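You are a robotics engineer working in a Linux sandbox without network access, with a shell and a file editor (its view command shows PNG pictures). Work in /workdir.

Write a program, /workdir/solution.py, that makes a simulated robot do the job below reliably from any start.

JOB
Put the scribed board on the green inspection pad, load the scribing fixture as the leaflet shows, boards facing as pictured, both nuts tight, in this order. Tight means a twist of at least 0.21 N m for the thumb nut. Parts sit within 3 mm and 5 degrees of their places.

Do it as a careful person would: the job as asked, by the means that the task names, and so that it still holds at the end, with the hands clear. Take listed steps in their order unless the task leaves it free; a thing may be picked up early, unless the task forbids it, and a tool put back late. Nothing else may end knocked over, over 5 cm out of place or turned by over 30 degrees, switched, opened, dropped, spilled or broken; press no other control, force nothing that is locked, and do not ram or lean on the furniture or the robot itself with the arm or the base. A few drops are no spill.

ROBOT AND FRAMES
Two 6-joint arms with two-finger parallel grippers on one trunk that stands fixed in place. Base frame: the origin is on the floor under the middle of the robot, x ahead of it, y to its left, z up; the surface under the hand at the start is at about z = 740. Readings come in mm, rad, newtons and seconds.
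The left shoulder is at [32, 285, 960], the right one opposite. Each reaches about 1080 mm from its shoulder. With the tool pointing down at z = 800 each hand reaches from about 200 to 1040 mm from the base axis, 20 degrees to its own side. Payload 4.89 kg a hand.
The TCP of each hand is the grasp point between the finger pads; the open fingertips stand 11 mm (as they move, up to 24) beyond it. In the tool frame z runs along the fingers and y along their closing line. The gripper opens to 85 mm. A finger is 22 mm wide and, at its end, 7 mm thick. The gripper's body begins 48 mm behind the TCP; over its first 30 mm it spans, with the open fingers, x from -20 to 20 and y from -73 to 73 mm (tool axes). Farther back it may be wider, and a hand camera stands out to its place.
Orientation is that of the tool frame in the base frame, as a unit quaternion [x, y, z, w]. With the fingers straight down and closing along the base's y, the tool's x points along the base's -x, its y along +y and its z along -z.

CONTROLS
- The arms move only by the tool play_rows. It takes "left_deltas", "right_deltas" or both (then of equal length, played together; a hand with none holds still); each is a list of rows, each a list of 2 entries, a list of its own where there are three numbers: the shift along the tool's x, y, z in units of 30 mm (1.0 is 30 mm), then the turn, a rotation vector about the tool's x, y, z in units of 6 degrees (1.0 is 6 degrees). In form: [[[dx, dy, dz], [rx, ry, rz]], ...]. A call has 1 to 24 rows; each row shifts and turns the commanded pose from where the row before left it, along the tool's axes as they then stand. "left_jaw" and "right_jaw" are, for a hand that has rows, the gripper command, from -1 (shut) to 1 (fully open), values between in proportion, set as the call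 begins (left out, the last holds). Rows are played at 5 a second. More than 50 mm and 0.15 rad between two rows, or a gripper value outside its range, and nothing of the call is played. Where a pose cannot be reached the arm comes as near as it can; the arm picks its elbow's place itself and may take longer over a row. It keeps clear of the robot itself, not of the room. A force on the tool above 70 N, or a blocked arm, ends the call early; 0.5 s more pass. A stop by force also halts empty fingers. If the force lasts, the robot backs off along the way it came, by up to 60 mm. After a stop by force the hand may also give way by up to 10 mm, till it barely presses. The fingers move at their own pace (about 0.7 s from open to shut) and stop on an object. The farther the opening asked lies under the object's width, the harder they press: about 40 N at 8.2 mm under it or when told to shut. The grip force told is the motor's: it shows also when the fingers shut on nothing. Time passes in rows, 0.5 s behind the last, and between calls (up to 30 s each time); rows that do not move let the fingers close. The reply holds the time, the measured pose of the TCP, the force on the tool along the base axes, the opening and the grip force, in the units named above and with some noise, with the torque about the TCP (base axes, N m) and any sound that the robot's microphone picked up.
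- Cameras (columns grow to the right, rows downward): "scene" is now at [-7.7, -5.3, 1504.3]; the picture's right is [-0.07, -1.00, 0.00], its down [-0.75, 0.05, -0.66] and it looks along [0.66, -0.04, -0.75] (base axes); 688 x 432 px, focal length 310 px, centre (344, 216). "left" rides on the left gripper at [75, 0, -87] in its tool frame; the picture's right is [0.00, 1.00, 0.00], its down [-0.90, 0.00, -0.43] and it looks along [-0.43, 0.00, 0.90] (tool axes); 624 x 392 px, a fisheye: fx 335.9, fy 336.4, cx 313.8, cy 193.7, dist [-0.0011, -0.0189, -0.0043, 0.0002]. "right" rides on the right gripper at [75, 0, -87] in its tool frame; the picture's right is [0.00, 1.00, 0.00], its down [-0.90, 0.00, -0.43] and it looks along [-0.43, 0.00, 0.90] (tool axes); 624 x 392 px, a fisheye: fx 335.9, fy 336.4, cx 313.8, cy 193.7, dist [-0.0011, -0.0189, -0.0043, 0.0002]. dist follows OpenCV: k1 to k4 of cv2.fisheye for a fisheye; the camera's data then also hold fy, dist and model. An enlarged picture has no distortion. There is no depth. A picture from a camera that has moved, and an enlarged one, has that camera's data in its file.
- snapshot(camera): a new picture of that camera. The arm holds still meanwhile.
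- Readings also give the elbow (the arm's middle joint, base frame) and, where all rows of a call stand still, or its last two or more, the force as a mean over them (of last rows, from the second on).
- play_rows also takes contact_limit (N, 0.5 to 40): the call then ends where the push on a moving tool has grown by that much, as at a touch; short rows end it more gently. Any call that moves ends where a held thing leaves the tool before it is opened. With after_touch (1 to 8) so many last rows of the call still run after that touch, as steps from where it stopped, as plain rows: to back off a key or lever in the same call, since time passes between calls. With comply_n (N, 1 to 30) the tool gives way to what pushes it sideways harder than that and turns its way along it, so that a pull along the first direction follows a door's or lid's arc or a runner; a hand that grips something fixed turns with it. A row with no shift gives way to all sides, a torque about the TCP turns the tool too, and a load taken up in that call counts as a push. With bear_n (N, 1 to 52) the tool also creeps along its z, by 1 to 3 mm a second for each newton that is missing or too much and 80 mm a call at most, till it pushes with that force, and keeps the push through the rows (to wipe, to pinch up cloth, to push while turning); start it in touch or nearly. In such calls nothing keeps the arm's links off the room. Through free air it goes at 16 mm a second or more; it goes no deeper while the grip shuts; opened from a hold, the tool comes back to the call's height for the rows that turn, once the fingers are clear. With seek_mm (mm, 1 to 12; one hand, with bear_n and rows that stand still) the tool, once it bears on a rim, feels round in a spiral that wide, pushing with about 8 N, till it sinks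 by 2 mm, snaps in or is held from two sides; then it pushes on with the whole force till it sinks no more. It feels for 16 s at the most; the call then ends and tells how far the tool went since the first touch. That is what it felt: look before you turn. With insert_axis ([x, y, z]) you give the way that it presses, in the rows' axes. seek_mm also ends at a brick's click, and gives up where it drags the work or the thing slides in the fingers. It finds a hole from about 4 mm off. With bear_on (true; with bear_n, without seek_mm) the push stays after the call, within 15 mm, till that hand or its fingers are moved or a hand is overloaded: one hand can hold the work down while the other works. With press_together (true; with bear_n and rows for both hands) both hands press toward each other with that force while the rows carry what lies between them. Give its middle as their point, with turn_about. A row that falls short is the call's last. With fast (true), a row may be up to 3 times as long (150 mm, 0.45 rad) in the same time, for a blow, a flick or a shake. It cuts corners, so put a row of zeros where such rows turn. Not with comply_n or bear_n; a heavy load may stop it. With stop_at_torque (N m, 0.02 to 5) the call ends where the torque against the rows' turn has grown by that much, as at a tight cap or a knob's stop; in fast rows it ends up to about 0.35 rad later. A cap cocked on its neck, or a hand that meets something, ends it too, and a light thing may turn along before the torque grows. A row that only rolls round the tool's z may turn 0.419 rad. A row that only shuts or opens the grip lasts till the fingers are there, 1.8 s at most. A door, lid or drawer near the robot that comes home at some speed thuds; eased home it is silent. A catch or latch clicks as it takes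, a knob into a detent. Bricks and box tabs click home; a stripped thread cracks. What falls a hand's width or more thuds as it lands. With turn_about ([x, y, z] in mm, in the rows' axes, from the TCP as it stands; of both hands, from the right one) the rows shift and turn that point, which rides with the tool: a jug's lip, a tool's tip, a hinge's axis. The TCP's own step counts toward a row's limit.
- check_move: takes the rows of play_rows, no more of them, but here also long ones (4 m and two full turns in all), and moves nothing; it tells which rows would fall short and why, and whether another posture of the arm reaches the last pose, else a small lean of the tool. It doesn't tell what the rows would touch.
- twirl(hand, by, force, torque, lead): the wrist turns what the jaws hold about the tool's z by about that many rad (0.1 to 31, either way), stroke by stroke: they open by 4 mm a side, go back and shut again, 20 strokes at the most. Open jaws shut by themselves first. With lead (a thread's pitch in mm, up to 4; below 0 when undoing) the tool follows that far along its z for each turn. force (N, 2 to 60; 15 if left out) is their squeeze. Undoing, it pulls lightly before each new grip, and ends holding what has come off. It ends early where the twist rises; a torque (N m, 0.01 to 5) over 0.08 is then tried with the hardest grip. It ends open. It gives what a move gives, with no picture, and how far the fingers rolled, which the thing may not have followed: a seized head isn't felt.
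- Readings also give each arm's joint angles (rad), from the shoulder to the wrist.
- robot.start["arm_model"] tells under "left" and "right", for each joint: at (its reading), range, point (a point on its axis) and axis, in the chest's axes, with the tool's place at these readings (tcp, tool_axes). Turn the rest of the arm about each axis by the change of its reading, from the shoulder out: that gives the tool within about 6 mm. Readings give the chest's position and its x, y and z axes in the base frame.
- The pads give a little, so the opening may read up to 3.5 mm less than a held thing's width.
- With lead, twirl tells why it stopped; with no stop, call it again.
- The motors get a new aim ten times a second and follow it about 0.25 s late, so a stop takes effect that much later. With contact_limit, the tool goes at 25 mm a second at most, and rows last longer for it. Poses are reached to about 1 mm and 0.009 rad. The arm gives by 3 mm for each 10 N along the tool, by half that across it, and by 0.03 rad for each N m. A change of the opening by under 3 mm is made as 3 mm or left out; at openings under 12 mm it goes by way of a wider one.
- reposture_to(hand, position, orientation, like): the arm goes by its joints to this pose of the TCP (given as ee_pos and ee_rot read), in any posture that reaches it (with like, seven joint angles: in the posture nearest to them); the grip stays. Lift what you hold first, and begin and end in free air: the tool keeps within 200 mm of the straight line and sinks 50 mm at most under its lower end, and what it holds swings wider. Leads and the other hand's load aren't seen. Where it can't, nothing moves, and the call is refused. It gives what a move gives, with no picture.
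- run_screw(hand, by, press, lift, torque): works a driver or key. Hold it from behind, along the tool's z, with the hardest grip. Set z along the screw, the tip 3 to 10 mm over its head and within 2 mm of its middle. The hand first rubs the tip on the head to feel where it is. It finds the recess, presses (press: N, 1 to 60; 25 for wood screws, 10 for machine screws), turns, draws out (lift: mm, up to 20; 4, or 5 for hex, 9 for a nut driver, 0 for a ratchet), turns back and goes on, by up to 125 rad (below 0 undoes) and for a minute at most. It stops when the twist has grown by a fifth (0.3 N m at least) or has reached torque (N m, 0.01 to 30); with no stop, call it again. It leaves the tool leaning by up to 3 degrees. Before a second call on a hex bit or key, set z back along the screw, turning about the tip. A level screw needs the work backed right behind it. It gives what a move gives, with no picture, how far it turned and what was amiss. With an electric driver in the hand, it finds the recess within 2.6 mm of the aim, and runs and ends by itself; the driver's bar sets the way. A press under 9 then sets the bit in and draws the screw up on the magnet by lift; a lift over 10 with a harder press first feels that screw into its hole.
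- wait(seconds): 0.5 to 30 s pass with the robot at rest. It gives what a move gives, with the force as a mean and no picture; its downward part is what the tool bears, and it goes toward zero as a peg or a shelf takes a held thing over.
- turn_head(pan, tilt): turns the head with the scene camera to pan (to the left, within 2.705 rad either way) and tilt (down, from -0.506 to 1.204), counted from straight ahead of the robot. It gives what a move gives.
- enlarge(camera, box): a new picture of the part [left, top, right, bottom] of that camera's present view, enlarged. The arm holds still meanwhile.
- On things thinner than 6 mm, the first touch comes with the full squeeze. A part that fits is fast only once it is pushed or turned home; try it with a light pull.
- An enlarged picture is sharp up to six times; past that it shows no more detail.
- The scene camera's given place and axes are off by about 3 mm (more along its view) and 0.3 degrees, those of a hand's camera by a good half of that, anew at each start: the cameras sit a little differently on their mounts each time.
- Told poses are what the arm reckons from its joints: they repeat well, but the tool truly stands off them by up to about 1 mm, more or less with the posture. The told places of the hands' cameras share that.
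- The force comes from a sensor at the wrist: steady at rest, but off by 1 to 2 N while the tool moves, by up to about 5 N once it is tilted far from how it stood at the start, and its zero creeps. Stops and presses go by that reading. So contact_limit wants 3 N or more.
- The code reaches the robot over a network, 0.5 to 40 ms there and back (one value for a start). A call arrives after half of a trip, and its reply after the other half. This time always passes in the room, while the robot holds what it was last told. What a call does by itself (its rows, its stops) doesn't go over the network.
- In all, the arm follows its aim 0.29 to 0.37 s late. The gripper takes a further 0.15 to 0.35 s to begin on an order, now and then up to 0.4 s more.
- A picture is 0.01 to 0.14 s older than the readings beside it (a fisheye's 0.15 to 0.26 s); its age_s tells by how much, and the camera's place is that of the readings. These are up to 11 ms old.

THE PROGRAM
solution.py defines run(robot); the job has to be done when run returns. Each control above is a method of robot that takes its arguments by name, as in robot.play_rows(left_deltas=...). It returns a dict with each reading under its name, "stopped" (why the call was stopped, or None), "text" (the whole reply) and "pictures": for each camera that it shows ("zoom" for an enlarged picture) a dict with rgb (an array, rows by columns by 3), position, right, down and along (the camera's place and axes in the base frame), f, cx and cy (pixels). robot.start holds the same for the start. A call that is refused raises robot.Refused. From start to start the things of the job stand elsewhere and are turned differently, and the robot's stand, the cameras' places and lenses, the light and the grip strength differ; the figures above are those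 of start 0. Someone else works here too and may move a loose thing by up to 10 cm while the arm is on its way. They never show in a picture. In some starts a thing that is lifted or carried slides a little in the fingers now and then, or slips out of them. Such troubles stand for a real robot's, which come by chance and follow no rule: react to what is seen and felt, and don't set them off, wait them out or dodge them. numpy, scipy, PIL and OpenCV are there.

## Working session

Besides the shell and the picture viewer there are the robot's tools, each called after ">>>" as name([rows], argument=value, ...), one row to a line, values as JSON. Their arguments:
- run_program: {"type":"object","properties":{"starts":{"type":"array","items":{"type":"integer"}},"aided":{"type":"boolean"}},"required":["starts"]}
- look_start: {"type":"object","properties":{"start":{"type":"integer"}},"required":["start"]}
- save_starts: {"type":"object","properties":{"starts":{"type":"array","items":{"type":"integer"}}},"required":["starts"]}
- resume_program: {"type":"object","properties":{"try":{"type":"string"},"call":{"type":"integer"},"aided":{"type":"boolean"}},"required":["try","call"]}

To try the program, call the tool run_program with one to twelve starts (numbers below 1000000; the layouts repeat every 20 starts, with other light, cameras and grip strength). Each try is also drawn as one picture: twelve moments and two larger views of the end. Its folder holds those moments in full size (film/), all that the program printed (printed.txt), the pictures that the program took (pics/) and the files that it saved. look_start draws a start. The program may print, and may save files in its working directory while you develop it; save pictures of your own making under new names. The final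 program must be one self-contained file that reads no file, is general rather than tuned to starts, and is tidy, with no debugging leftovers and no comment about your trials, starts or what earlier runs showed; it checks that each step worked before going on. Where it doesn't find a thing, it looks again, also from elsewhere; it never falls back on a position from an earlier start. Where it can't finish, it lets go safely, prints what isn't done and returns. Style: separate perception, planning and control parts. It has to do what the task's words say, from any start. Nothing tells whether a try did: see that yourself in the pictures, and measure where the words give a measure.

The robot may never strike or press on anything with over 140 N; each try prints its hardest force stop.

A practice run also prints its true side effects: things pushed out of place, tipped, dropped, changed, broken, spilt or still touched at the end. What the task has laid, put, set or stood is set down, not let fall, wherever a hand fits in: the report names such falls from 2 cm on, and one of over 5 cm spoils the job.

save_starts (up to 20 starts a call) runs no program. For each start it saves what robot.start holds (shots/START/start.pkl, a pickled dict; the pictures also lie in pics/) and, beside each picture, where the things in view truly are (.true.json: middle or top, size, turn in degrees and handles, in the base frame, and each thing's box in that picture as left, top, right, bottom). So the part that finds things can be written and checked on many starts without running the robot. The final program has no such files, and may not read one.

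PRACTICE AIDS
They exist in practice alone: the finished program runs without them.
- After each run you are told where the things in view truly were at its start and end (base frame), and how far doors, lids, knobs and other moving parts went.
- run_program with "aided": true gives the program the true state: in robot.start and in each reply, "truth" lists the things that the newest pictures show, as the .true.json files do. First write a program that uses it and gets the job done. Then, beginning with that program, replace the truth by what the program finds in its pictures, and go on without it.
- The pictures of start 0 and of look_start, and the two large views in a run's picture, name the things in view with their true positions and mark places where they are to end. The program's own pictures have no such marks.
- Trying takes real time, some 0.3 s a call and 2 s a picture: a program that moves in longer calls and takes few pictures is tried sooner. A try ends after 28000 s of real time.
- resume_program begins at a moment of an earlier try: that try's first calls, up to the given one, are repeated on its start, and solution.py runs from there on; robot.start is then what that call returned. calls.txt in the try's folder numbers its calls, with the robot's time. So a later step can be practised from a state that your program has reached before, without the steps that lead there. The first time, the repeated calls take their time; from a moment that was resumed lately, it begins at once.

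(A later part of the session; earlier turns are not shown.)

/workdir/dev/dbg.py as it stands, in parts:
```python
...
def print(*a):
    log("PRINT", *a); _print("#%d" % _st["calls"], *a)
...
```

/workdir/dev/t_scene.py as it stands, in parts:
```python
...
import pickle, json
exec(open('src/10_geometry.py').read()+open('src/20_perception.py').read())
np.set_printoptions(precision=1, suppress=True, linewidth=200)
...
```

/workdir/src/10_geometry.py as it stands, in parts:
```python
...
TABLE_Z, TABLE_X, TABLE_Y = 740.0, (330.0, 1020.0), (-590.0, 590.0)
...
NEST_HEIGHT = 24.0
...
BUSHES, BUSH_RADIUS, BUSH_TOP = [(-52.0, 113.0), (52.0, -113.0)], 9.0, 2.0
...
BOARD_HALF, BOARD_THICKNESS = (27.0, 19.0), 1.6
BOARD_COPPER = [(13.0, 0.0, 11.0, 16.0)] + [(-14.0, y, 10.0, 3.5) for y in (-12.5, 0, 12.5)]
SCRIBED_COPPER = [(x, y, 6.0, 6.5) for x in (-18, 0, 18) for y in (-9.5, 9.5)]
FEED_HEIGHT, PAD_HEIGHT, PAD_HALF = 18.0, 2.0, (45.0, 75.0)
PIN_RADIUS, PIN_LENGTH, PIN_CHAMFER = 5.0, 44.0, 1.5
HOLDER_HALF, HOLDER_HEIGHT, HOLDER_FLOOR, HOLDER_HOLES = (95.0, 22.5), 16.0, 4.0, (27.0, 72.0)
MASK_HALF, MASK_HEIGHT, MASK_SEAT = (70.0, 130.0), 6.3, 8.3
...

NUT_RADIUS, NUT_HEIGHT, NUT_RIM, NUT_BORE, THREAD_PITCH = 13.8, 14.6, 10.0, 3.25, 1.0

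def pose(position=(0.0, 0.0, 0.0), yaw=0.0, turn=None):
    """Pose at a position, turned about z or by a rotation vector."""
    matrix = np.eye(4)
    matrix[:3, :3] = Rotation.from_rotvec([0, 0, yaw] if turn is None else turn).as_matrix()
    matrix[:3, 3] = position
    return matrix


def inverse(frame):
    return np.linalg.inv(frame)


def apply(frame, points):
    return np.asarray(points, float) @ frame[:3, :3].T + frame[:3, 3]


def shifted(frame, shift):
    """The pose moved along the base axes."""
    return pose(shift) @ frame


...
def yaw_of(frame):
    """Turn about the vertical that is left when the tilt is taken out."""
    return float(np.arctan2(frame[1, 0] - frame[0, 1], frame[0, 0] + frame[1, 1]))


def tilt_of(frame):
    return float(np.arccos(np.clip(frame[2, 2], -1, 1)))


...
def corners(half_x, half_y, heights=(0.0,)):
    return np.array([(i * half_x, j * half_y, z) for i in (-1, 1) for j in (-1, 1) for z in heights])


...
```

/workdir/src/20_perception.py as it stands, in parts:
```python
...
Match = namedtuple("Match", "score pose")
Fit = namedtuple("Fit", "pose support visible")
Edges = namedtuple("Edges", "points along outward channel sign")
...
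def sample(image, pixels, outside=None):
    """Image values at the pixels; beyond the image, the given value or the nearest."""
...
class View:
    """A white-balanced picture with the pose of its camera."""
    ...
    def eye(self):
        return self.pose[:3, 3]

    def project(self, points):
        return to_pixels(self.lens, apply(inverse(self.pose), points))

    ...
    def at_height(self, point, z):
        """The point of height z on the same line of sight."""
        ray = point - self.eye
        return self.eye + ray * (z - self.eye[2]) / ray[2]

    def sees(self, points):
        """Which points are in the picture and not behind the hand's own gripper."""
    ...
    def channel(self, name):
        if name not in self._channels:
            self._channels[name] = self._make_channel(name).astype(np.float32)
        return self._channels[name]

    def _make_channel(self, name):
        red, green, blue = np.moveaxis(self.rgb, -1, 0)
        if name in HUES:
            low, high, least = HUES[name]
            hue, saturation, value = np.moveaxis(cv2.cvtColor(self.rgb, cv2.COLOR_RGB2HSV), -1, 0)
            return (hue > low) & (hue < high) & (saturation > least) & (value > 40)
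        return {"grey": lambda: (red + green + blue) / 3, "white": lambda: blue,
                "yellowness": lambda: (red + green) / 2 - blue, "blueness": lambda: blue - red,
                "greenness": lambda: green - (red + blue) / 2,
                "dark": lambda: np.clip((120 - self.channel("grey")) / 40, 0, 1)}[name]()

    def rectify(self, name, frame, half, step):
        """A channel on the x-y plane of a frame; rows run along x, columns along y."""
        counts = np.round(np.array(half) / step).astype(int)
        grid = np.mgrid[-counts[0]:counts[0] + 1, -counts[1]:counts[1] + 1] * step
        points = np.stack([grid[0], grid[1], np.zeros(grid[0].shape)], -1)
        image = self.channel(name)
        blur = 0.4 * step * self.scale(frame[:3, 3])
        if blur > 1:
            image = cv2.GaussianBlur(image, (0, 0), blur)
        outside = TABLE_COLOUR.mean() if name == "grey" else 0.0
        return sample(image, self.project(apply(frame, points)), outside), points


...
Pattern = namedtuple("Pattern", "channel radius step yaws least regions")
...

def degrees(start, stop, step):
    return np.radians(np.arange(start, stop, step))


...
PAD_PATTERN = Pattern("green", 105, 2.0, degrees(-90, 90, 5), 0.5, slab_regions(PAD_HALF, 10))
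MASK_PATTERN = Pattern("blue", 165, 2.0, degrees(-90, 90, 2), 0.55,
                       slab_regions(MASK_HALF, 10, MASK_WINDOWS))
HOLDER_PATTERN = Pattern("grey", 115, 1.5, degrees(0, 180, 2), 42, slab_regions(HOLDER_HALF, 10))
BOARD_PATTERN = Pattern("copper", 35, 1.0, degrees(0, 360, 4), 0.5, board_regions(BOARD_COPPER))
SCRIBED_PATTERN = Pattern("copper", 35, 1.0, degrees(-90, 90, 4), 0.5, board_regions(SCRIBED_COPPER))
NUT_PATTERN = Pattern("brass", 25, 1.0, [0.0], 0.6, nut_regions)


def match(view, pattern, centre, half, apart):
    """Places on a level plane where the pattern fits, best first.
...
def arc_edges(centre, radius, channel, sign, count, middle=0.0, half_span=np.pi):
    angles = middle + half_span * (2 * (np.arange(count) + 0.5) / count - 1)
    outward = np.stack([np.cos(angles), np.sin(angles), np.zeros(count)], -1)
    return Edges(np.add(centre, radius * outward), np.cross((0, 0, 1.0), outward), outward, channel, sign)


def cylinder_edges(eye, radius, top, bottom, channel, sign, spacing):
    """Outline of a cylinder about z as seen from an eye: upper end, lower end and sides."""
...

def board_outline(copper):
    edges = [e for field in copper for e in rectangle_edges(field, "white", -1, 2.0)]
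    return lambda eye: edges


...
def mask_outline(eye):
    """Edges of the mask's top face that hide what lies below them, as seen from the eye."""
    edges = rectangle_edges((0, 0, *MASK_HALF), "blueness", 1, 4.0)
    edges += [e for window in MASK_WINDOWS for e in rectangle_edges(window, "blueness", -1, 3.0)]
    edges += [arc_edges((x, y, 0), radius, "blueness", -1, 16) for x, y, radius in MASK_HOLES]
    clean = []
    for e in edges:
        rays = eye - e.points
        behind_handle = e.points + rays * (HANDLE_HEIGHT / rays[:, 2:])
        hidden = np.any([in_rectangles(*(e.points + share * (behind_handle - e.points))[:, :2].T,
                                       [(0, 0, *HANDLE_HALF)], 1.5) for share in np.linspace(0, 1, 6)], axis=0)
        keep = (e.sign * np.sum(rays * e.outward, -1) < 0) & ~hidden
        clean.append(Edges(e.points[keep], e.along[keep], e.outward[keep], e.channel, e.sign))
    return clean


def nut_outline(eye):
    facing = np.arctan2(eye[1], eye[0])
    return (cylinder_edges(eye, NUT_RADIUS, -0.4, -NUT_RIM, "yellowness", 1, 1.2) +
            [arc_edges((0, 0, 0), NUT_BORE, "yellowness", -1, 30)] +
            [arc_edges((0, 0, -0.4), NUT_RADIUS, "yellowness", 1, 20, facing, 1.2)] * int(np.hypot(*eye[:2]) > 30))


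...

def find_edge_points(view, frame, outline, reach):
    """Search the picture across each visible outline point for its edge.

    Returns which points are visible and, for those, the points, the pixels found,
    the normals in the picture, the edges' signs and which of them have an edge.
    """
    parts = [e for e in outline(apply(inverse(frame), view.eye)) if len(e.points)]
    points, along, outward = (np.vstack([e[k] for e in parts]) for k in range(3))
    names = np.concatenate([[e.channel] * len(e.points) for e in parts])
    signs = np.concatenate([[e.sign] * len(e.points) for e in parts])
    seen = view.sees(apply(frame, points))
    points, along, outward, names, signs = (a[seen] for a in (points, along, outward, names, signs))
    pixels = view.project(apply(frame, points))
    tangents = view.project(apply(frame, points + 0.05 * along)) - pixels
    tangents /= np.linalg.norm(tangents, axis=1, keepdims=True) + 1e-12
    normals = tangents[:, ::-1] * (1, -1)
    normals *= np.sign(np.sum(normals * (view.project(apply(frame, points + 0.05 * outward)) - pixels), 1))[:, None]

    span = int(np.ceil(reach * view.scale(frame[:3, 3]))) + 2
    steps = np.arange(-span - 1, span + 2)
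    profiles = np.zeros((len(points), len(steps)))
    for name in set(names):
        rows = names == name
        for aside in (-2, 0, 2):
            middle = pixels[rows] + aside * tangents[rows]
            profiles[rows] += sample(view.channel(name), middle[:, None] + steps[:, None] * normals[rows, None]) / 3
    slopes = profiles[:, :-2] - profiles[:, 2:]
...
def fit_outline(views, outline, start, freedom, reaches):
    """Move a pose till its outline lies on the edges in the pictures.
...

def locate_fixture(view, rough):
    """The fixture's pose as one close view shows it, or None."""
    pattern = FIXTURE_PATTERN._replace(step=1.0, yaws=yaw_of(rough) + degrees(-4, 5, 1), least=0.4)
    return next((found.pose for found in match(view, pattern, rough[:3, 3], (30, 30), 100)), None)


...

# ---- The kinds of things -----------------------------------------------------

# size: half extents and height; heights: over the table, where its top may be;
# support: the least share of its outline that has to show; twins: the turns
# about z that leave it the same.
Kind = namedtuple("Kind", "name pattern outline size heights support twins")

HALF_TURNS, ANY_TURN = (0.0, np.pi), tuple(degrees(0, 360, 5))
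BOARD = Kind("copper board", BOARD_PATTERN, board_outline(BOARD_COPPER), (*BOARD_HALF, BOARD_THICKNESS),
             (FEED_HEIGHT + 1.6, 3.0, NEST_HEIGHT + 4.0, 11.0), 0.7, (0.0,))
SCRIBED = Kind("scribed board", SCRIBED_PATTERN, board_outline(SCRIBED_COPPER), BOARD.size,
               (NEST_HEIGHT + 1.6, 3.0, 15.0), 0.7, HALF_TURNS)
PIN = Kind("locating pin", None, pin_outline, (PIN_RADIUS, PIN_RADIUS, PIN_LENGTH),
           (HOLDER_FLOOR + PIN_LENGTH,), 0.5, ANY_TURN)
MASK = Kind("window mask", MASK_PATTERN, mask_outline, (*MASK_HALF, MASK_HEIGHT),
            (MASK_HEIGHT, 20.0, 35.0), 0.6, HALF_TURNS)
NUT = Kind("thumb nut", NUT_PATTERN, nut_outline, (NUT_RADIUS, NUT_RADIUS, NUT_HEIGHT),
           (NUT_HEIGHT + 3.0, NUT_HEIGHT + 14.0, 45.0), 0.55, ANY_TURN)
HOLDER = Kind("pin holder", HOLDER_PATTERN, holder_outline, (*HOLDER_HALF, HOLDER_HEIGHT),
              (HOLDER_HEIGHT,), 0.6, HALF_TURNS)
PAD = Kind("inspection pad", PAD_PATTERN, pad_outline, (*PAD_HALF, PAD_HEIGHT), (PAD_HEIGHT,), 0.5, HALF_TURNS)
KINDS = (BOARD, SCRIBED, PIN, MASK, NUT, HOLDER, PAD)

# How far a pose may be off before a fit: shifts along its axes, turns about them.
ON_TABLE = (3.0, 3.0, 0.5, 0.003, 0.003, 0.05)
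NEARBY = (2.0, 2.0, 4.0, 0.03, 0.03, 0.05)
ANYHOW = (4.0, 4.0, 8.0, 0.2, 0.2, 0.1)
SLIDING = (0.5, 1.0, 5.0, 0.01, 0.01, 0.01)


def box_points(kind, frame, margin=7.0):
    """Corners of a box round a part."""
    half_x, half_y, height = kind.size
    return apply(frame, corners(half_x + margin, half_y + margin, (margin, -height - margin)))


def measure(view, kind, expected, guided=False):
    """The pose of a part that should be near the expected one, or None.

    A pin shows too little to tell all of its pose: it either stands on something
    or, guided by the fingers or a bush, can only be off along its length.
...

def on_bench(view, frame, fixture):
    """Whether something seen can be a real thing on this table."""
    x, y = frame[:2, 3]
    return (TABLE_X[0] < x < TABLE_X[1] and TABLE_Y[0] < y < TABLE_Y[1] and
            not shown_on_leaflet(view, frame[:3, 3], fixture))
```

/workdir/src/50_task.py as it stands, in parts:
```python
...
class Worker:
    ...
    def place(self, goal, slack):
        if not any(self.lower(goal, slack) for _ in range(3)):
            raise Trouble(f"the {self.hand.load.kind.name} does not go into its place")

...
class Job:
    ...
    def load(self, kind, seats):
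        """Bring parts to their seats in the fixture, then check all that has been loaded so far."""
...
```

View /workdir/out/t.jpg

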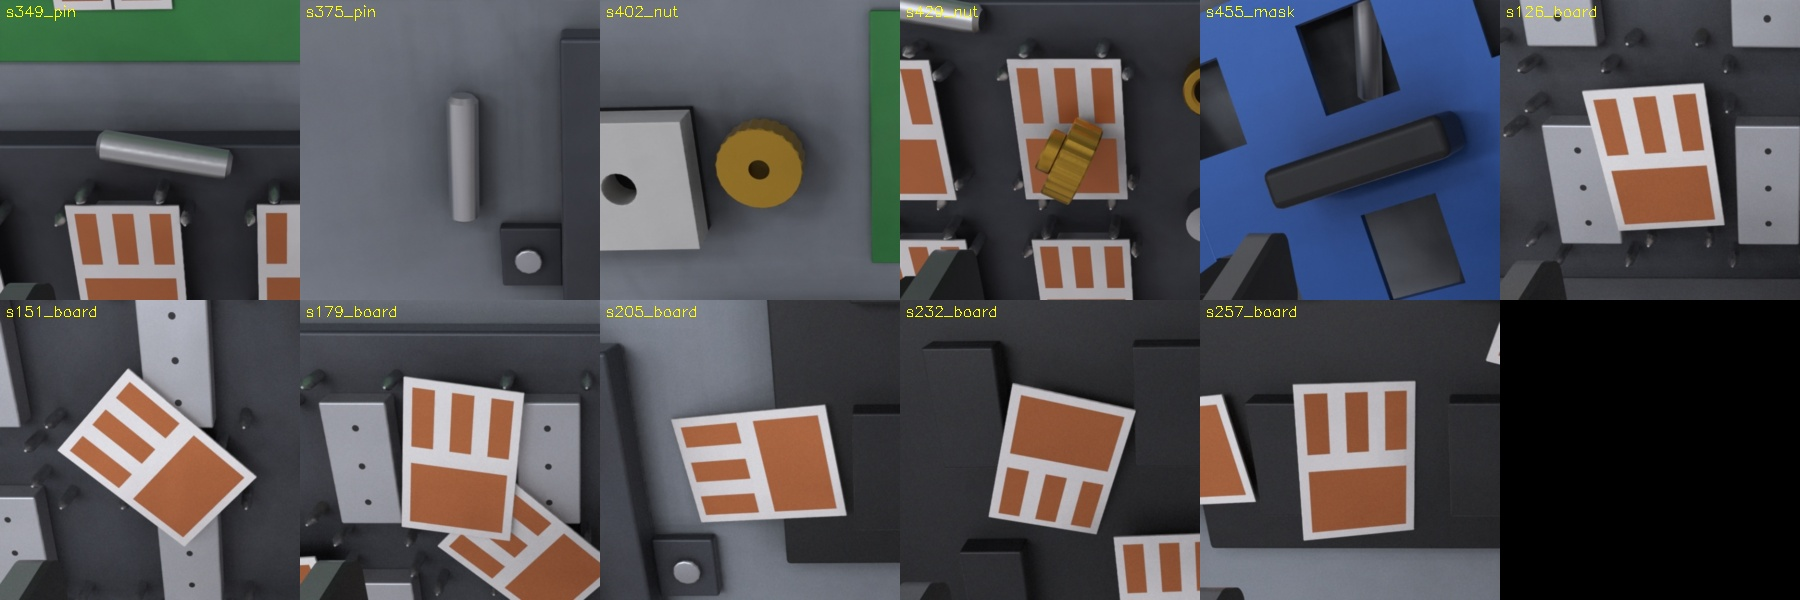

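```bash
cd /workdir && python3 - <<'E'
p='src/20_perception.py'; s=open(p).read()

s=s.replace('''        return {"grey": lambda''','''        if name == "gleam":
            scale = self.scale(self.at_height(self.eye + self.pose[:3, 2], TABLE_Z))
            wide, narrow = (cv2.getStructuringElement(cv2.MORPH_ELLIPSE, (int(mm * scale) | 1,) * 2) for mm in (11, 6))
            return (np.minimum(cv2.morphologyEx(self.channel("grey"), cv2.MORPH_TOPHAT, wide) / 50, 1) *
                    (1 - cv2.dilate(self.channel("copper"), narrow)))
        return {"grey": lambda''')

s=s.replace('''def degrees(start''','''def pin_regions(x, y):
    return (abs(x) < 19) & (abs(y) < 2.5), (abs(x) < 19) & (abs(y) > 4.5) & (abs(y) < 7)


def degrees(start''')
s=s.replace('''degrees(-90, 90, 2), 0.55,''','''degrees(-90, 90, 2), 0.3,''')
s=s.replace('''degrees(0, 360, 4), 0.5,''','''degrees(0, 360, 4), 0.25,''').replace('''degrees(-90, 90, 4), 0.5,''','''degrees(-90, 90, 4), 0.25,''')
s=s.replace('''NUT_PATTERN = Pattern("brass", 25, 1.0, [0.0], 0.6, nut_regions)
''','''NUT_PATTERN = Pattern("brass", 25, 1.0, [0.0], 0.3, nut_regions)
PIN_PATTERN = Pattern("gleam", 21, 0.75, degrees(0, 180, 5), 0.25, pin_regions)
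''')

a=s.index('def nut_outline'); b=s.index('def find_edge_points')
s=s[:a]+'''def clear_of(edges, eye, radius, top, bottom):
    """The edge points whose line of sight misses a cylinder about z."""
    kept = []
    for e in edges:
        rays = (eye - e.points) / np.linalg.norm(eye - e.points, axis=1, keepdims=True)
        x, y, z = (e.points + np.arange(-28.0, 28.0, 1.0)[:, None, None] * rays).T
        kept.append(only(e, ~np.any((np.hypot(x, y) < radius) & (z < top) & (z > bottom), axis=1)))
    return kept


def nut_outline(eye):
    """The knurled rim and the boss under it, with the bore of the end that faces the eye."""
    rim, boss = (NUT_RADIUS, -0.4, -NUT_RIM), (BOSS_RADIUS, -NUT_RIM, -NUT_HEIGHT)
    edges = (clear_of(cylinder_edges(eye, *rim, "yellowness", 1, 1.2), eye, *boss) +
             clear_of(cylinder_edges(eye, *boss, "yellowness", 1, 1.2), eye, *rim))
    aside = np.hypot(*eye[:2])
    if abs(eye[2]) > 0.4 * aside:
        edges.append(arc_edges((0, 0, -NUT_HEIGHT * (eye[2] < 0)), NUT_BORE, "yellowness", -1, 30))
    return edges


def pin_head(depth=0.0, way=1):
    return [arc_edges((0, 0, depth - way * PIN_CHAMFER), PIN_RADIUS, "grey", 0, 36),
            arc_edges((0, 0, depth), PIN_RADIUS - PIN_CHAMFER, "grey", 0, 36)]


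def standing_pin_outline(eye):
    """The chamfered head and the upper flanks; the mirror-like rest shows no dependable edges."""
    return pin_head() + cylinder_edges(eye, PIN_RADIUS, -PIN_CHAMFER, -28.0, "grey", 0, 2.0)[2:]


def lying_pin_outline(eye):
    ends = cylinder_edges(eye, PIN_RADIUS - PIN_CHAMFER, 0.0, -PIN_LENGTH, "grey", 0, 0.5)[:2]
    return ends + cylinder_edges(eye, PIN_RADIUS, -PIN_CHAMFER, PIN_CHAMFER - PIN_LENGTH, "grey", 0, 1.5)[2:]


def outline_in_view(view, frame, outline):
    """The points of an outline that a view can show, and which of all points they are.

    With them come their pixels, the outward normals in the picture, their channels and signs.
    """
    parts = [e for e in outline(apply(inverse(frame), view.eye)) if len(e.points)]
    points, along, outward = (np.vstack([e[k] for e in parts]) for k in range(3))
    names = np.concatenate([[e.channel] * len(e.points) for e in parts])
    signs = np.concatenate([[e.sign] * len(e.points) for e in parts])
    seen = view.sees(apply(frame, points))
    points, along, outward, names, signs = (a[seen] for a in (points, along, outward, names, signs))
    pixels = view.project(apply(frame, points))
    normals = (view.project(apply(frame, points + 0.05 * along)) - pixels)[:, ::-1] * (1, -1)
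    normals /= np.linalg.norm(normals, axis=1, keepdims=True) + 1e-12
    normals *= np.sign(np.sum(normals * (view.project(apply(frame, points + 0.05 * outward)) - pixels), 1))[:, None]
    return seen, points, pixels, normals, names, signs


'''+s[b:]
s=s.replace('''def pin_head(depth=0.0, way=1):
    return [arc_edges((0, 0, depth - way * PIN_CHAMFER), PIN_RADIUS, "grey", 0, 36),
            arc_edges((0, 0, depth), PIN_RADIUS - PIN_CHAMFER, "grey", 0, 36)]


''','').replace('''    return pin_head() + cylinder_edges(eye, PIN_RADIUS, -PIN_CHAMFER, -28.0, "grey", 0, 2.0)[2:]
''','''    return ([arc_edges((0, 0, -PIN_CHAMFER), PIN_RADIUS, "grey", 0, 36),
             arc_edges((0, 0, 0), PIN_RADIUS - PIN_CHAMFER, "grey", 0, 36)] +
            cylinder_edges(eye, PIN_RADIUS, -PIN_CHAMFER, -28.0, "grey", 0, 2.0)[2:])
''')
a=s.index('    parts = [e for e in outline(apply(inverse(frame), view.eye))', s.index('def find_edge_points')); b=s.index('    span = int(np.ceil(reach')
s=s[:a]+'''    seen, points, pixels, normals, names, signs = outline_in_view(view, frame, outline)
    tangents = normals[:, ::-1] * (1, -1)
'''+s[b:]
s=s.replace('''        keep = (e.sign * np.sum(rays * e.outward, -1) < 0) & ~hidden
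        clean.append(Edges(e.points[keep], e.along[keep], e.outward[keep], e.channel, e.sign))
''','''        clean.append(only(e, (e.sign * np.sum(rays * e.outward, -1) < 0) & ~hidden))
''')
s=s.replace('''def board_outline(''','''def only(edges, keep):
    return edges._replace(points=edges.points[keep], along=edges.along[keep], outward=edges.outward[keep])


def board_outline(''')

s=s.replace('''def locate_fixture(''','''def sweep(views, outline, middle, attitudes, places, cell):
    """Slide an outline over the pictures; for each attitude its best pose, the best of all first.

    middle is the point of the part that is tried round each of the places.
    """
    shifts = np.mgrid[-5:6, -5:6].reshape(2, -1).T * cell
    centres = places[:, None] + np.pad(shifts, ((0, 0), (0, 1)))
    moves = [view.project(centres) - view.project(places)[:, None] for view in views]
    results = []
    for attitude in attitudes:
        frame = attitude @ pose(-middle)
        scores, count = np.zeros(centres.shape[:2]), 0
        for view, move in zip(views, moves):
            seen, points, _, normals, names, signs = outline_in_view(view, shifted(frame, places.mean(0)), outline)
            count += len(seen)
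            every = slice(None, None, len(points) // 70 + 1)
            if len(points):
                pixels = view.project(apply(frame, points[every]) + places[:, None])[:, None] + move[:, :, None]
                blur = round(0.6 * cell * view.scale(places.mean(0)), 1)
                slopes = sample(view.gradient(names[0], blur), pixels.reshape(scores.size, -1, 2))
                falls = -np.einsum("ijk,jk->ij", slopes, normals[every].astype(np.float32))
                falls = np.where(signs[every] == 0, abs(falls), falls * signs[every])
                scores += falls.mean(1).reshape(scores.shape) * len(points)
        best = np.unravel_index(scores.argmax(), scores.shape)
        results.append(Match(scores[best] / count, shifted(frame, centres[best])))
    return sorted(results, key=lambda result: -result.score)


def locate_fixture(''')
s=s.replace('''    def rectify(self''','''    def gradient(self, name, blur):
        """A channel's smoothed gradient, evened out so that faint edges count nearly as strong ones do."""
        if (name, blur) not in self._channels:
            slopes = blur * np.dstack(np.gradient(cv2.GaussianBlur(self.channel(name), (0, 0), blur))[::-1])
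            size = np.linalg.norm(slopes, axis=-1, keepdims=True)
            self._channels[name, blur] = (slopes / (size + (4 if name == "grey" else 12))).astype(np.float32)
        return self._channels[name, blur]

    def rectify(self''')

a=s.index('# ---- The kinds of things'); b=s.index('def on_bench')
s=s[:a]+'''# ---- The kinds of things -----------------------------------------------------

def attitudes(most, step, yaws=(0,)):
    """Turns that spread a part's z evenly within an angle of the vertical; all in degrees."""
    turns = [(0.0, 0.0, 0.0)]
    for tilt in degrees(step, most + 1, step):
        ways = np.linspace(0, 2 * np.pi, int(360 * np.sin(tilt) / step) + 1, endpoint=False)
        turns += [(tilt * np.cos(way), tilt * np.sin(way), 0.0) for way in ways]
    return [pose(turn=turn) @ pose(yaw=np.radians(yaw)) for turn in turns for yaw in yaws]


# size: half extents and height; heights: over the table, where its top is likely to be;
# support: the least share of its outline that has to show; twins: the turns about z that
# leave it the same; attitudes: how it may lie after a fall, from its pattern's pose.
Kind = namedtuple("Kind", "name pattern outline size heights support twins attitudes")

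HALF_TURNS, ANY_TURN = (0.0, np.pi), tuple(degrees(0, 360, 5))
BOARD = Kind("copper board", BOARD_PATTERN, board_outline(BOARD_COPPER), (*BOARD_HALF, BOARD_THICKNESS),
             (FEED_HEIGHT + 1.6, 3.0, NEST_HEIGHT + 4.0, 11.0), 0.7, (0.0,),
             attitudes(48, 16, (-9, 0, 9, 171, 180, 189)))
SCRIBED = Kind("scribed board", SCRIBED_PATTERN, board_outline(SCRIBED_COPPER), BOARD.size,
               (NEST_HEIGHT + 1.6, 3.0, 15.0), 0.7, HALF_TURNS, attitudes(48, 16, (-9, 0, 9, 90)))
PIN = Kind("locating pin", PIN_PATTERN, standing_pin_outline, (PIN_RADIUS, PIN_RADIUS, PIN_LENGTH),
           (10.0,), 0.5, ANY_TURN,
           [pose(yaw=yaw) @ pose(turn=(0, tilt, 0)) for yaw in degrees(-15, 16, 5) for tilt in degrees(45, 136, 15)])
MASK = Kind("window mask", MASK_PATTERN, mask_outline, (*MASK_HALF, MASK_HEIGHT),
            (MASK_HEIGHT, 20.0, 35.0), 0.6, HALF_TURNS, attitudes(28, 7, (-6, -3, 0, 3, 6)))
NUT = Kind("thumb nut", NUT_PATTERN, nut_outline, (NUT_RADIUS, NUT_RADIUS, NUT_HEIGHT),
           (NUT_HEIGHT + 3.0, NUT_HEIGHT + 14.0, 45.0), 0.6, ANY_TURN, attitudes(180, 18))
HOLDER = Kind("pin holder", HOLDER_PATTERN, holder_outline, (*HOLDER_HALF, HOLDER_HEIGHT),
              (HOLDER_HEIGHT,), 0.6, HALF_TURNS, [])
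PAD = Kind("inspection pad", PAD_PATTERN, pad_outline, (*PAD_HALF, PAD_HEIGHT), (PAD_HEIGHT,), 0.5, HALF_TURNS, [])
KINDS = (BOARD, SCRIBED, PIN, MASK, NUT, HOLDER, PAD)

# How far a pose may be off before a fit: shifts along its axes, turns about them.
ON_TABLE = (3.0, 3.0, 0.5, 0.003, 0.003, 0.05)
NEARBY = (2.0, 2.0, 4.0, 0.03, 0.03, 0.05)
ANYHOW = (4.0, 4.0, 8.0, 0.2, 0.2, 0.1)
SLIDING = (0.5, 1.0, 5.0, 0.01, 0.01, 0.01)

# The support from which a fit needs no second thought.
SURE = 0.85


def box_points(kind, frame, margin=7.0):
    """Corners of a box round a part."""
    half_x, half_y, height = kind.size
    return apply(frame, corners(half_x + margin, half_y + margin, (margin, -height - margin)))


def middle_of(kind, frame=np.eye(4)):
    return apply(frame, (0, 0, -kind.size[2] / 2))


def outline_of(kind, frame):
    return lying_pin_outline if kind is PIN and tilt_of(frame) > 0.3 else kind.outline


def measure(view, kind, expected, guided=False):
    """The pose of a part that should be near the expected one, or None.

    A pin shows too little to tell all of its pose: it either rests on something
    or, guided by the fingers or a bush, can only be off along its length.
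    """
    outline = outline_of(kind, expected)
    if kind is PIN:
        freedom = NEARBY if outline is lying_pin_outline else SLIDING if guided else ON_TABLE
        fit = fit_outline([view], outline, expected, freedom, (3, 2, 1, 0.5))
    else:
        fit = fit_outline([view], outline, expected, NEARBY, (2, 1, 0.5))
        if fit.support < SURE or tilt_of(inverse(expected) @ fit.pose) > 0.03:
            wider = fit_outline([view], outline, expected, ANYHOW, (6, 4, 2, 2, 1, 1, 0.5))
            fit = wider if wider.support > fit.support + 0.03 else fit
    return fit.pose if fit.support >= kind.support else None


def explain(views, view, kind, hint):
    """The best fit for a pattern found in one of the views: lying level if it does, else anyhow."""
    def starts():
        if kind is not PIN:
            for height in kind.heights:
                yield pose(view.at_height(hint[:3, 3], TABLE_Z + height), yaw_of(hint))
        cell = max(1.5, 0.035 * kind.size[1])
        places = np.array([view.at_height(hint[:3, 3], z) for z in np.arange(TABLE_Z + 2, TABLE_Z + 52, 2.5 * cell)])
        turns = [pose(yaw=yaw_of(hint)) @ turn for turn in kind.attitudes]
        for found in sweep(views, outline_of(kind, pose(turn=(1, 0, 0))), middle_of(kind), turns, places, cell)[:8]:
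            yield found.pose

    best = Fit(hint, 0.0, 0.0)
    for start in starts():
        fit = fit_outline(views, outline_of(kind, start), start, ANYHOW if kind.attitudes else ON_TABLE,
                          (4, 3, 2, 1, 0.6))
        best = max(best, fit, key=lambda fit: fit.support * min(fit.visible / 0.75, 1))
        if best.support > 0.92 and best.visible > 0.6:
            break
    return best._replace(support=best.support * min(best.visible / 0.75, 1))


def recognise(views, kind, centre, half, ignore=lambda view, hint: False):
    """Fits, the best first, for whatever looks like a part of this kind round a place."""
    level, apart = (*centre[:2], TABLE_Z + kind.heights[0]), max(1.4 * min(kind.size[:2]), 12)
    hints = [(found, view) for view in views for found in match(view, kind.pattern, level, half, apart)[:12]]
    fits, doubts = [], 0
    for (_, hint), view in sorted(hints, key=lambda pair: -pair[0].score):
        if (doubts < 4 and view.sees(hint[:3, 3]) and not ignore(view, hint) and
                not any(covers(view, kind, fit.pose, hint) for fit in fits)):
            fits.append(explain(views, view, kind, hint))
            doubts += fits[-1].support < kind.support
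    return sorted(fits, key=lambda fit: -fit.support)


def covers(view, kind, part, hint):
    """Whether a part accounts for a pattern found in a view."""
    middle = middle_of(kind, part)
    offset = apply(inverse(part), view.at_height(hint[:3, 3], middle[2])) - middle_of(kind)
    return np.all(abs(offset) < np.array(kind.size) * (1, 1, 0.5) + 5)


def pins_in_holder(views, holder):
    holes = [pose(apply(holder, (side * along, 0, HOLDER_FLOOR + PIN_LENGTH - HOLDER_HEIGHT)))
             for side in (-1, 1) for along in HOLDER_HOLES]
    return [fit_outline(views, PIN.outline, hole, (1, 1, 1, 0.02, 0.02, 0.001), (2, 1, 0.6)) for hole in holes]


'''+s[b:]
open(p,'w').write(s)
p='src/10_geometry.py'; s=open(p).read()
s=s.replace('''NUT_RADIUS, NUT_HEIGHT, NUT_RIM, NUT_BORE, THREAD_PITCH = 13.8, 14.6, 10.0, 3.25, 1.0''','''NUT_RADIUS, NUT_HEIGHT, NUT_RIM, NUT_BORE = 13.8, 14.6, 10.0, 3.25
BOSS_RADIUS, THREAD_PITCH = 7.0, 1.0''')
open(p,'w').write(s)
E
cat > dev/off.py <<'E'
import sys,os,pickle,glob,time,numpy as np,cv2
os.chdir('/workdir')
exec(''.join(open(f).read() for f in sorted(glob.glob('src/*.py'))))
from scipy.spatial.transform import Rotation
np.set_printoptions(precision=2, suppress=True, linewidth=220)
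def P(f): return "[%.1f %.1f %.1f|t%.0f y%.0f]"%(*f[:3,3],np.degrees(tilt_of(f)),np.degrees(yaw_of(f)))
def mkview(d,rgb=None):
    lens=dict(d['lens']); 
    if rgb is not None: lens['rgb']=rgb
    v=View(lens,d['gains'],tool=d['tool'],opening=d['opening']); v.pose=d['pose']; return v
def draw(view,kind,frames,size=420,crop=None):
    im=np.clip(view.rgb,0,255).astype(np.uint8)[...,::-1].copy()
    for n,frame in enumerate(frames):
        for e in outline_of(kind,frame)(apply(inverse(frame),view.eye)):
            if len(e.points):
                for u,v in view.project(apply(frame,e.points)):
                    if abs(u)<2000 and abs(v)<2000: cv2.circle(im,(int(u*16),int(v*16)),14,(0,255,0) if n==0 else (0,0,255),-1,cv2.LINE_AA,4)
    return cv2.resize(im,(size,size),interpolation=cv2.INTER_AREA)
def sheet(ims,cols,name='out/t.jpg'):
    ims=list(ims)+[np.zeros_like(ims[0])]*(-len(ims)%cols)
    cv2.imwrite(name,np.vstack([np.hstack(ims[i:i+cols]) for i in range(0,len(ims),cols)]),[cv2.IMWRITE_JPEG_QUALITY,85])
KN={'pin':PIN,'nut':NUT,'board':BOARD,'mask':MASK}
E
cat > dev/t_stray.py <<'E'
exec(open('/workdir/dev/off.py').read())
ims=[]
for f in sorted(glob.glob('runs/*/s[0-9]*_%s.pkl'%sys.argv[1])):
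    d=pickle.load(open(f,'rb')); kind=KN[sys.argv[1]]; V=[mkview(v) for v in d['views']]; c=d['truth']
    placed=[p for k,p in d['placed'] if k==kind.name]
    bushes=[d['fixture']@pose((*b,2)) for b in BUSHES]
    def ignore(view,hint):
        return not on_bench(view,hint,d['fixture']) or kind is NUT and any(np.linalg.norm(view.at_height(hint[:3,3],b[2,3])-b[:3,3])<9 for b in bushes)
    print(f[5:],c)
    for views,centre,half in ((V[:2],d['guess'],120),(V[2:],c,15)):
        t=time.time(); fits=recognise(views,kind,centre,(half,half),ignore)
        print('   %.1fs'%(time.time()-t),['%.2f d%.1f t%.0f'%(x.support,np.linalg.norm(middle_of(kind,x.pose)-c),np.degrees(tilt_of(x.pose))) for x in fits], (middle_of(kind,fits[0].pose)-c) if fits else '')
        ims.append(draw(views[0],kind,[x.pose for x in fits]))
sheet(ims,4)
E
python3 dev/t_stray.py nut
```

```text
017_start14/s390_nut.pkl [ 597. -192.  753.]
   1.4s ['0.79 d2.4 t90'] [-0.23 -1.25 -2.03]
   1.4s ['0.82 d1.8 t90'] [-1.05 -0.86  1.11]
017_start14/s416_nut.pkl [557. -59. 749.]
   1.3s ['0.86 d1.0 t179'] [-0.58  0.39 -0.77]
   1.4s ['0.56 d1.0 t177'] [-0.2   0.42 -0.83]
018_start5/s402_nut.pkl [ 517. -130.  747.]
   1.3s ['0.83 d1.1 t7'] [-0.58  0.78 -0.57]
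   0.0s ['0.93 d1.1 t0'] [-0.99  0.42  0.19]
018_start5/s429_nut.pkl [632.  45. 779.]
   1.3s ['0.62 d1.9 t91'] [-1.81  0.21 -0.45]
   1.3s ['0.65 d1.8 t90'] [-1.61  0.74 -0.05]
```

```bash
cd /workdir && python3 dev/t_stray.py board;  python3 dev/t_stray.py mask; python3 dev/t_stray.py pin
```

```text
019_start16/s126_board.pkl [739.  -6. 768.]
   0.3s ['1.00 d1.9 t7'] [-0.11 -1.9  -0.21]
   2.0s ['0.81 d1.3 t7'] [ 0.27 -1.28  0.21]
019_start16/s151_board.pkl [712.  87. 769.]
   0.3s ['1.00 d1.5 t1', '1.00 d98.4 t7'] [ 0.09 -1.45  0.41]
   0.2s ['1.00 d1.4 t0'] [ 0.12 -1.38  0.26]
019_start16/s179_board.pkl [675.  65. 770.]
   3.8s ['1.00 d1.3 t3', '1.00 d97.5 t7', '0.86 d43.0 t0', '0.41 d112.7 t1'] [-0.29 -1.07 -0.6 ]
   0.2s ['1.00 d1.1 t2'] [-0.2  -1.01  0.39]
019_start16/s205_board.pkl [674. 211. 747.]
   7.2s ['1.00 d1.0 t12', '0.86 d133.4 t0', '0.62 d26.0 t24', '0.58 d137.0 t2', '0.41 d25.1 t11'] [ 0.33 -0.95  0.11]
   0.2s ['0.94 d1.8 t12'] [ 1.09 -0.81 -1.21]
019_start16/s232_board.pkl [619. 345. 757.]
   2.2s ['1.00 d63.4 t0', '1.00 d1.8 t15', '1.00 d146.1 t13', '0.43 d120.8 t13'] [52.59 35.38  1.81]
   0.2s ['0.92 d1.6 t15'] [ 0.85 -1.36 -0.22]
019_start16/s257_board.pkl [674. 276. 755.]
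   8.1s ['1.00 d1.8 t18', '1.00 d66.7 t12', '1.00 d87.1 t15', '0.62 d91.9 t22', '0.45 d181.9 t5', '0.45 d41.3 t11', '0.43 d109.6 t15'] [ 0.29 -0.75 -1.6 ]
   0.2s ['1.00 d1.2 t18'] [-0.66 -0.76  0.57]
018_start5/s455_mask.pkl [ 655. -187.  786.]
   5.0s ['1.00 d13.1 t22'] [  2.32   3.62 -12.33]
   0.3s [] 
017_start14/s335_pin.pkl [ 510. -135.  745.]
   5.3s ['0.80 d4.2 t87', '0.77 d110.4 t97', '0.71 d117.4 t134', '0.65 d102.9 t69', '0.63 d108.9 t133', '0.61 d125.5 t134', '0.54 d100.4 t47', '0.50 d140.9 t62', '0.41 d15.7 t135'] [ 0.09 -0.35 -4.14]
   1.0s ['0.71 d0.6 t89'] [-0.45  0.   -0.4 ]
017_start14/s361_pin.pkl [573.  18. 754.]
   4.8s ['0.73 d104.0 t44', '0.62 d128.2 t134', '0.60 d101.9 t45', '0.60 d75.5 t105', '0.59 d62.9 t112', '0.54 d87.4 t47', '0.53 d129.8 t136', '0.53 d5.6 t68'] [-97.37 -35.68   7.61]
   0.9s ['0.55 d4.0 t71'] [ 2.04  0.15 -3.48]
018_start5/s349_pin.pkl [587.  -5. 759.]
   4.4s ['0.85 d4.9 t105', '0.62 d134.7 t137', '0.61 d65.4 t120', '0.55 d58.2 t44', '0.54 d30.0 t47', '0.53 d44.4 t76', '0.51 d89.3 t45', '0.47 d128.0 t133'] [-0.85  0.56 -4.84]
   0.9s ['0.72 d3.3 t93'] [-1.2   1.44 -2.74]
018_start5/s375_pin.pkl [ 627. -192.  745.]
   3.5s ['0.85 d213.4 t93', '0.65 d6.7 t71', '0.60 d186.0 t122', '0.57 d112.0 t112', '0.57 d176.7 t108', '0.56 d132.9 t111'] [138.78 162.06   0.99]
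   0.9s ['0.92 d2.1 t88'] [-0.84  0.61 -1.77]
```

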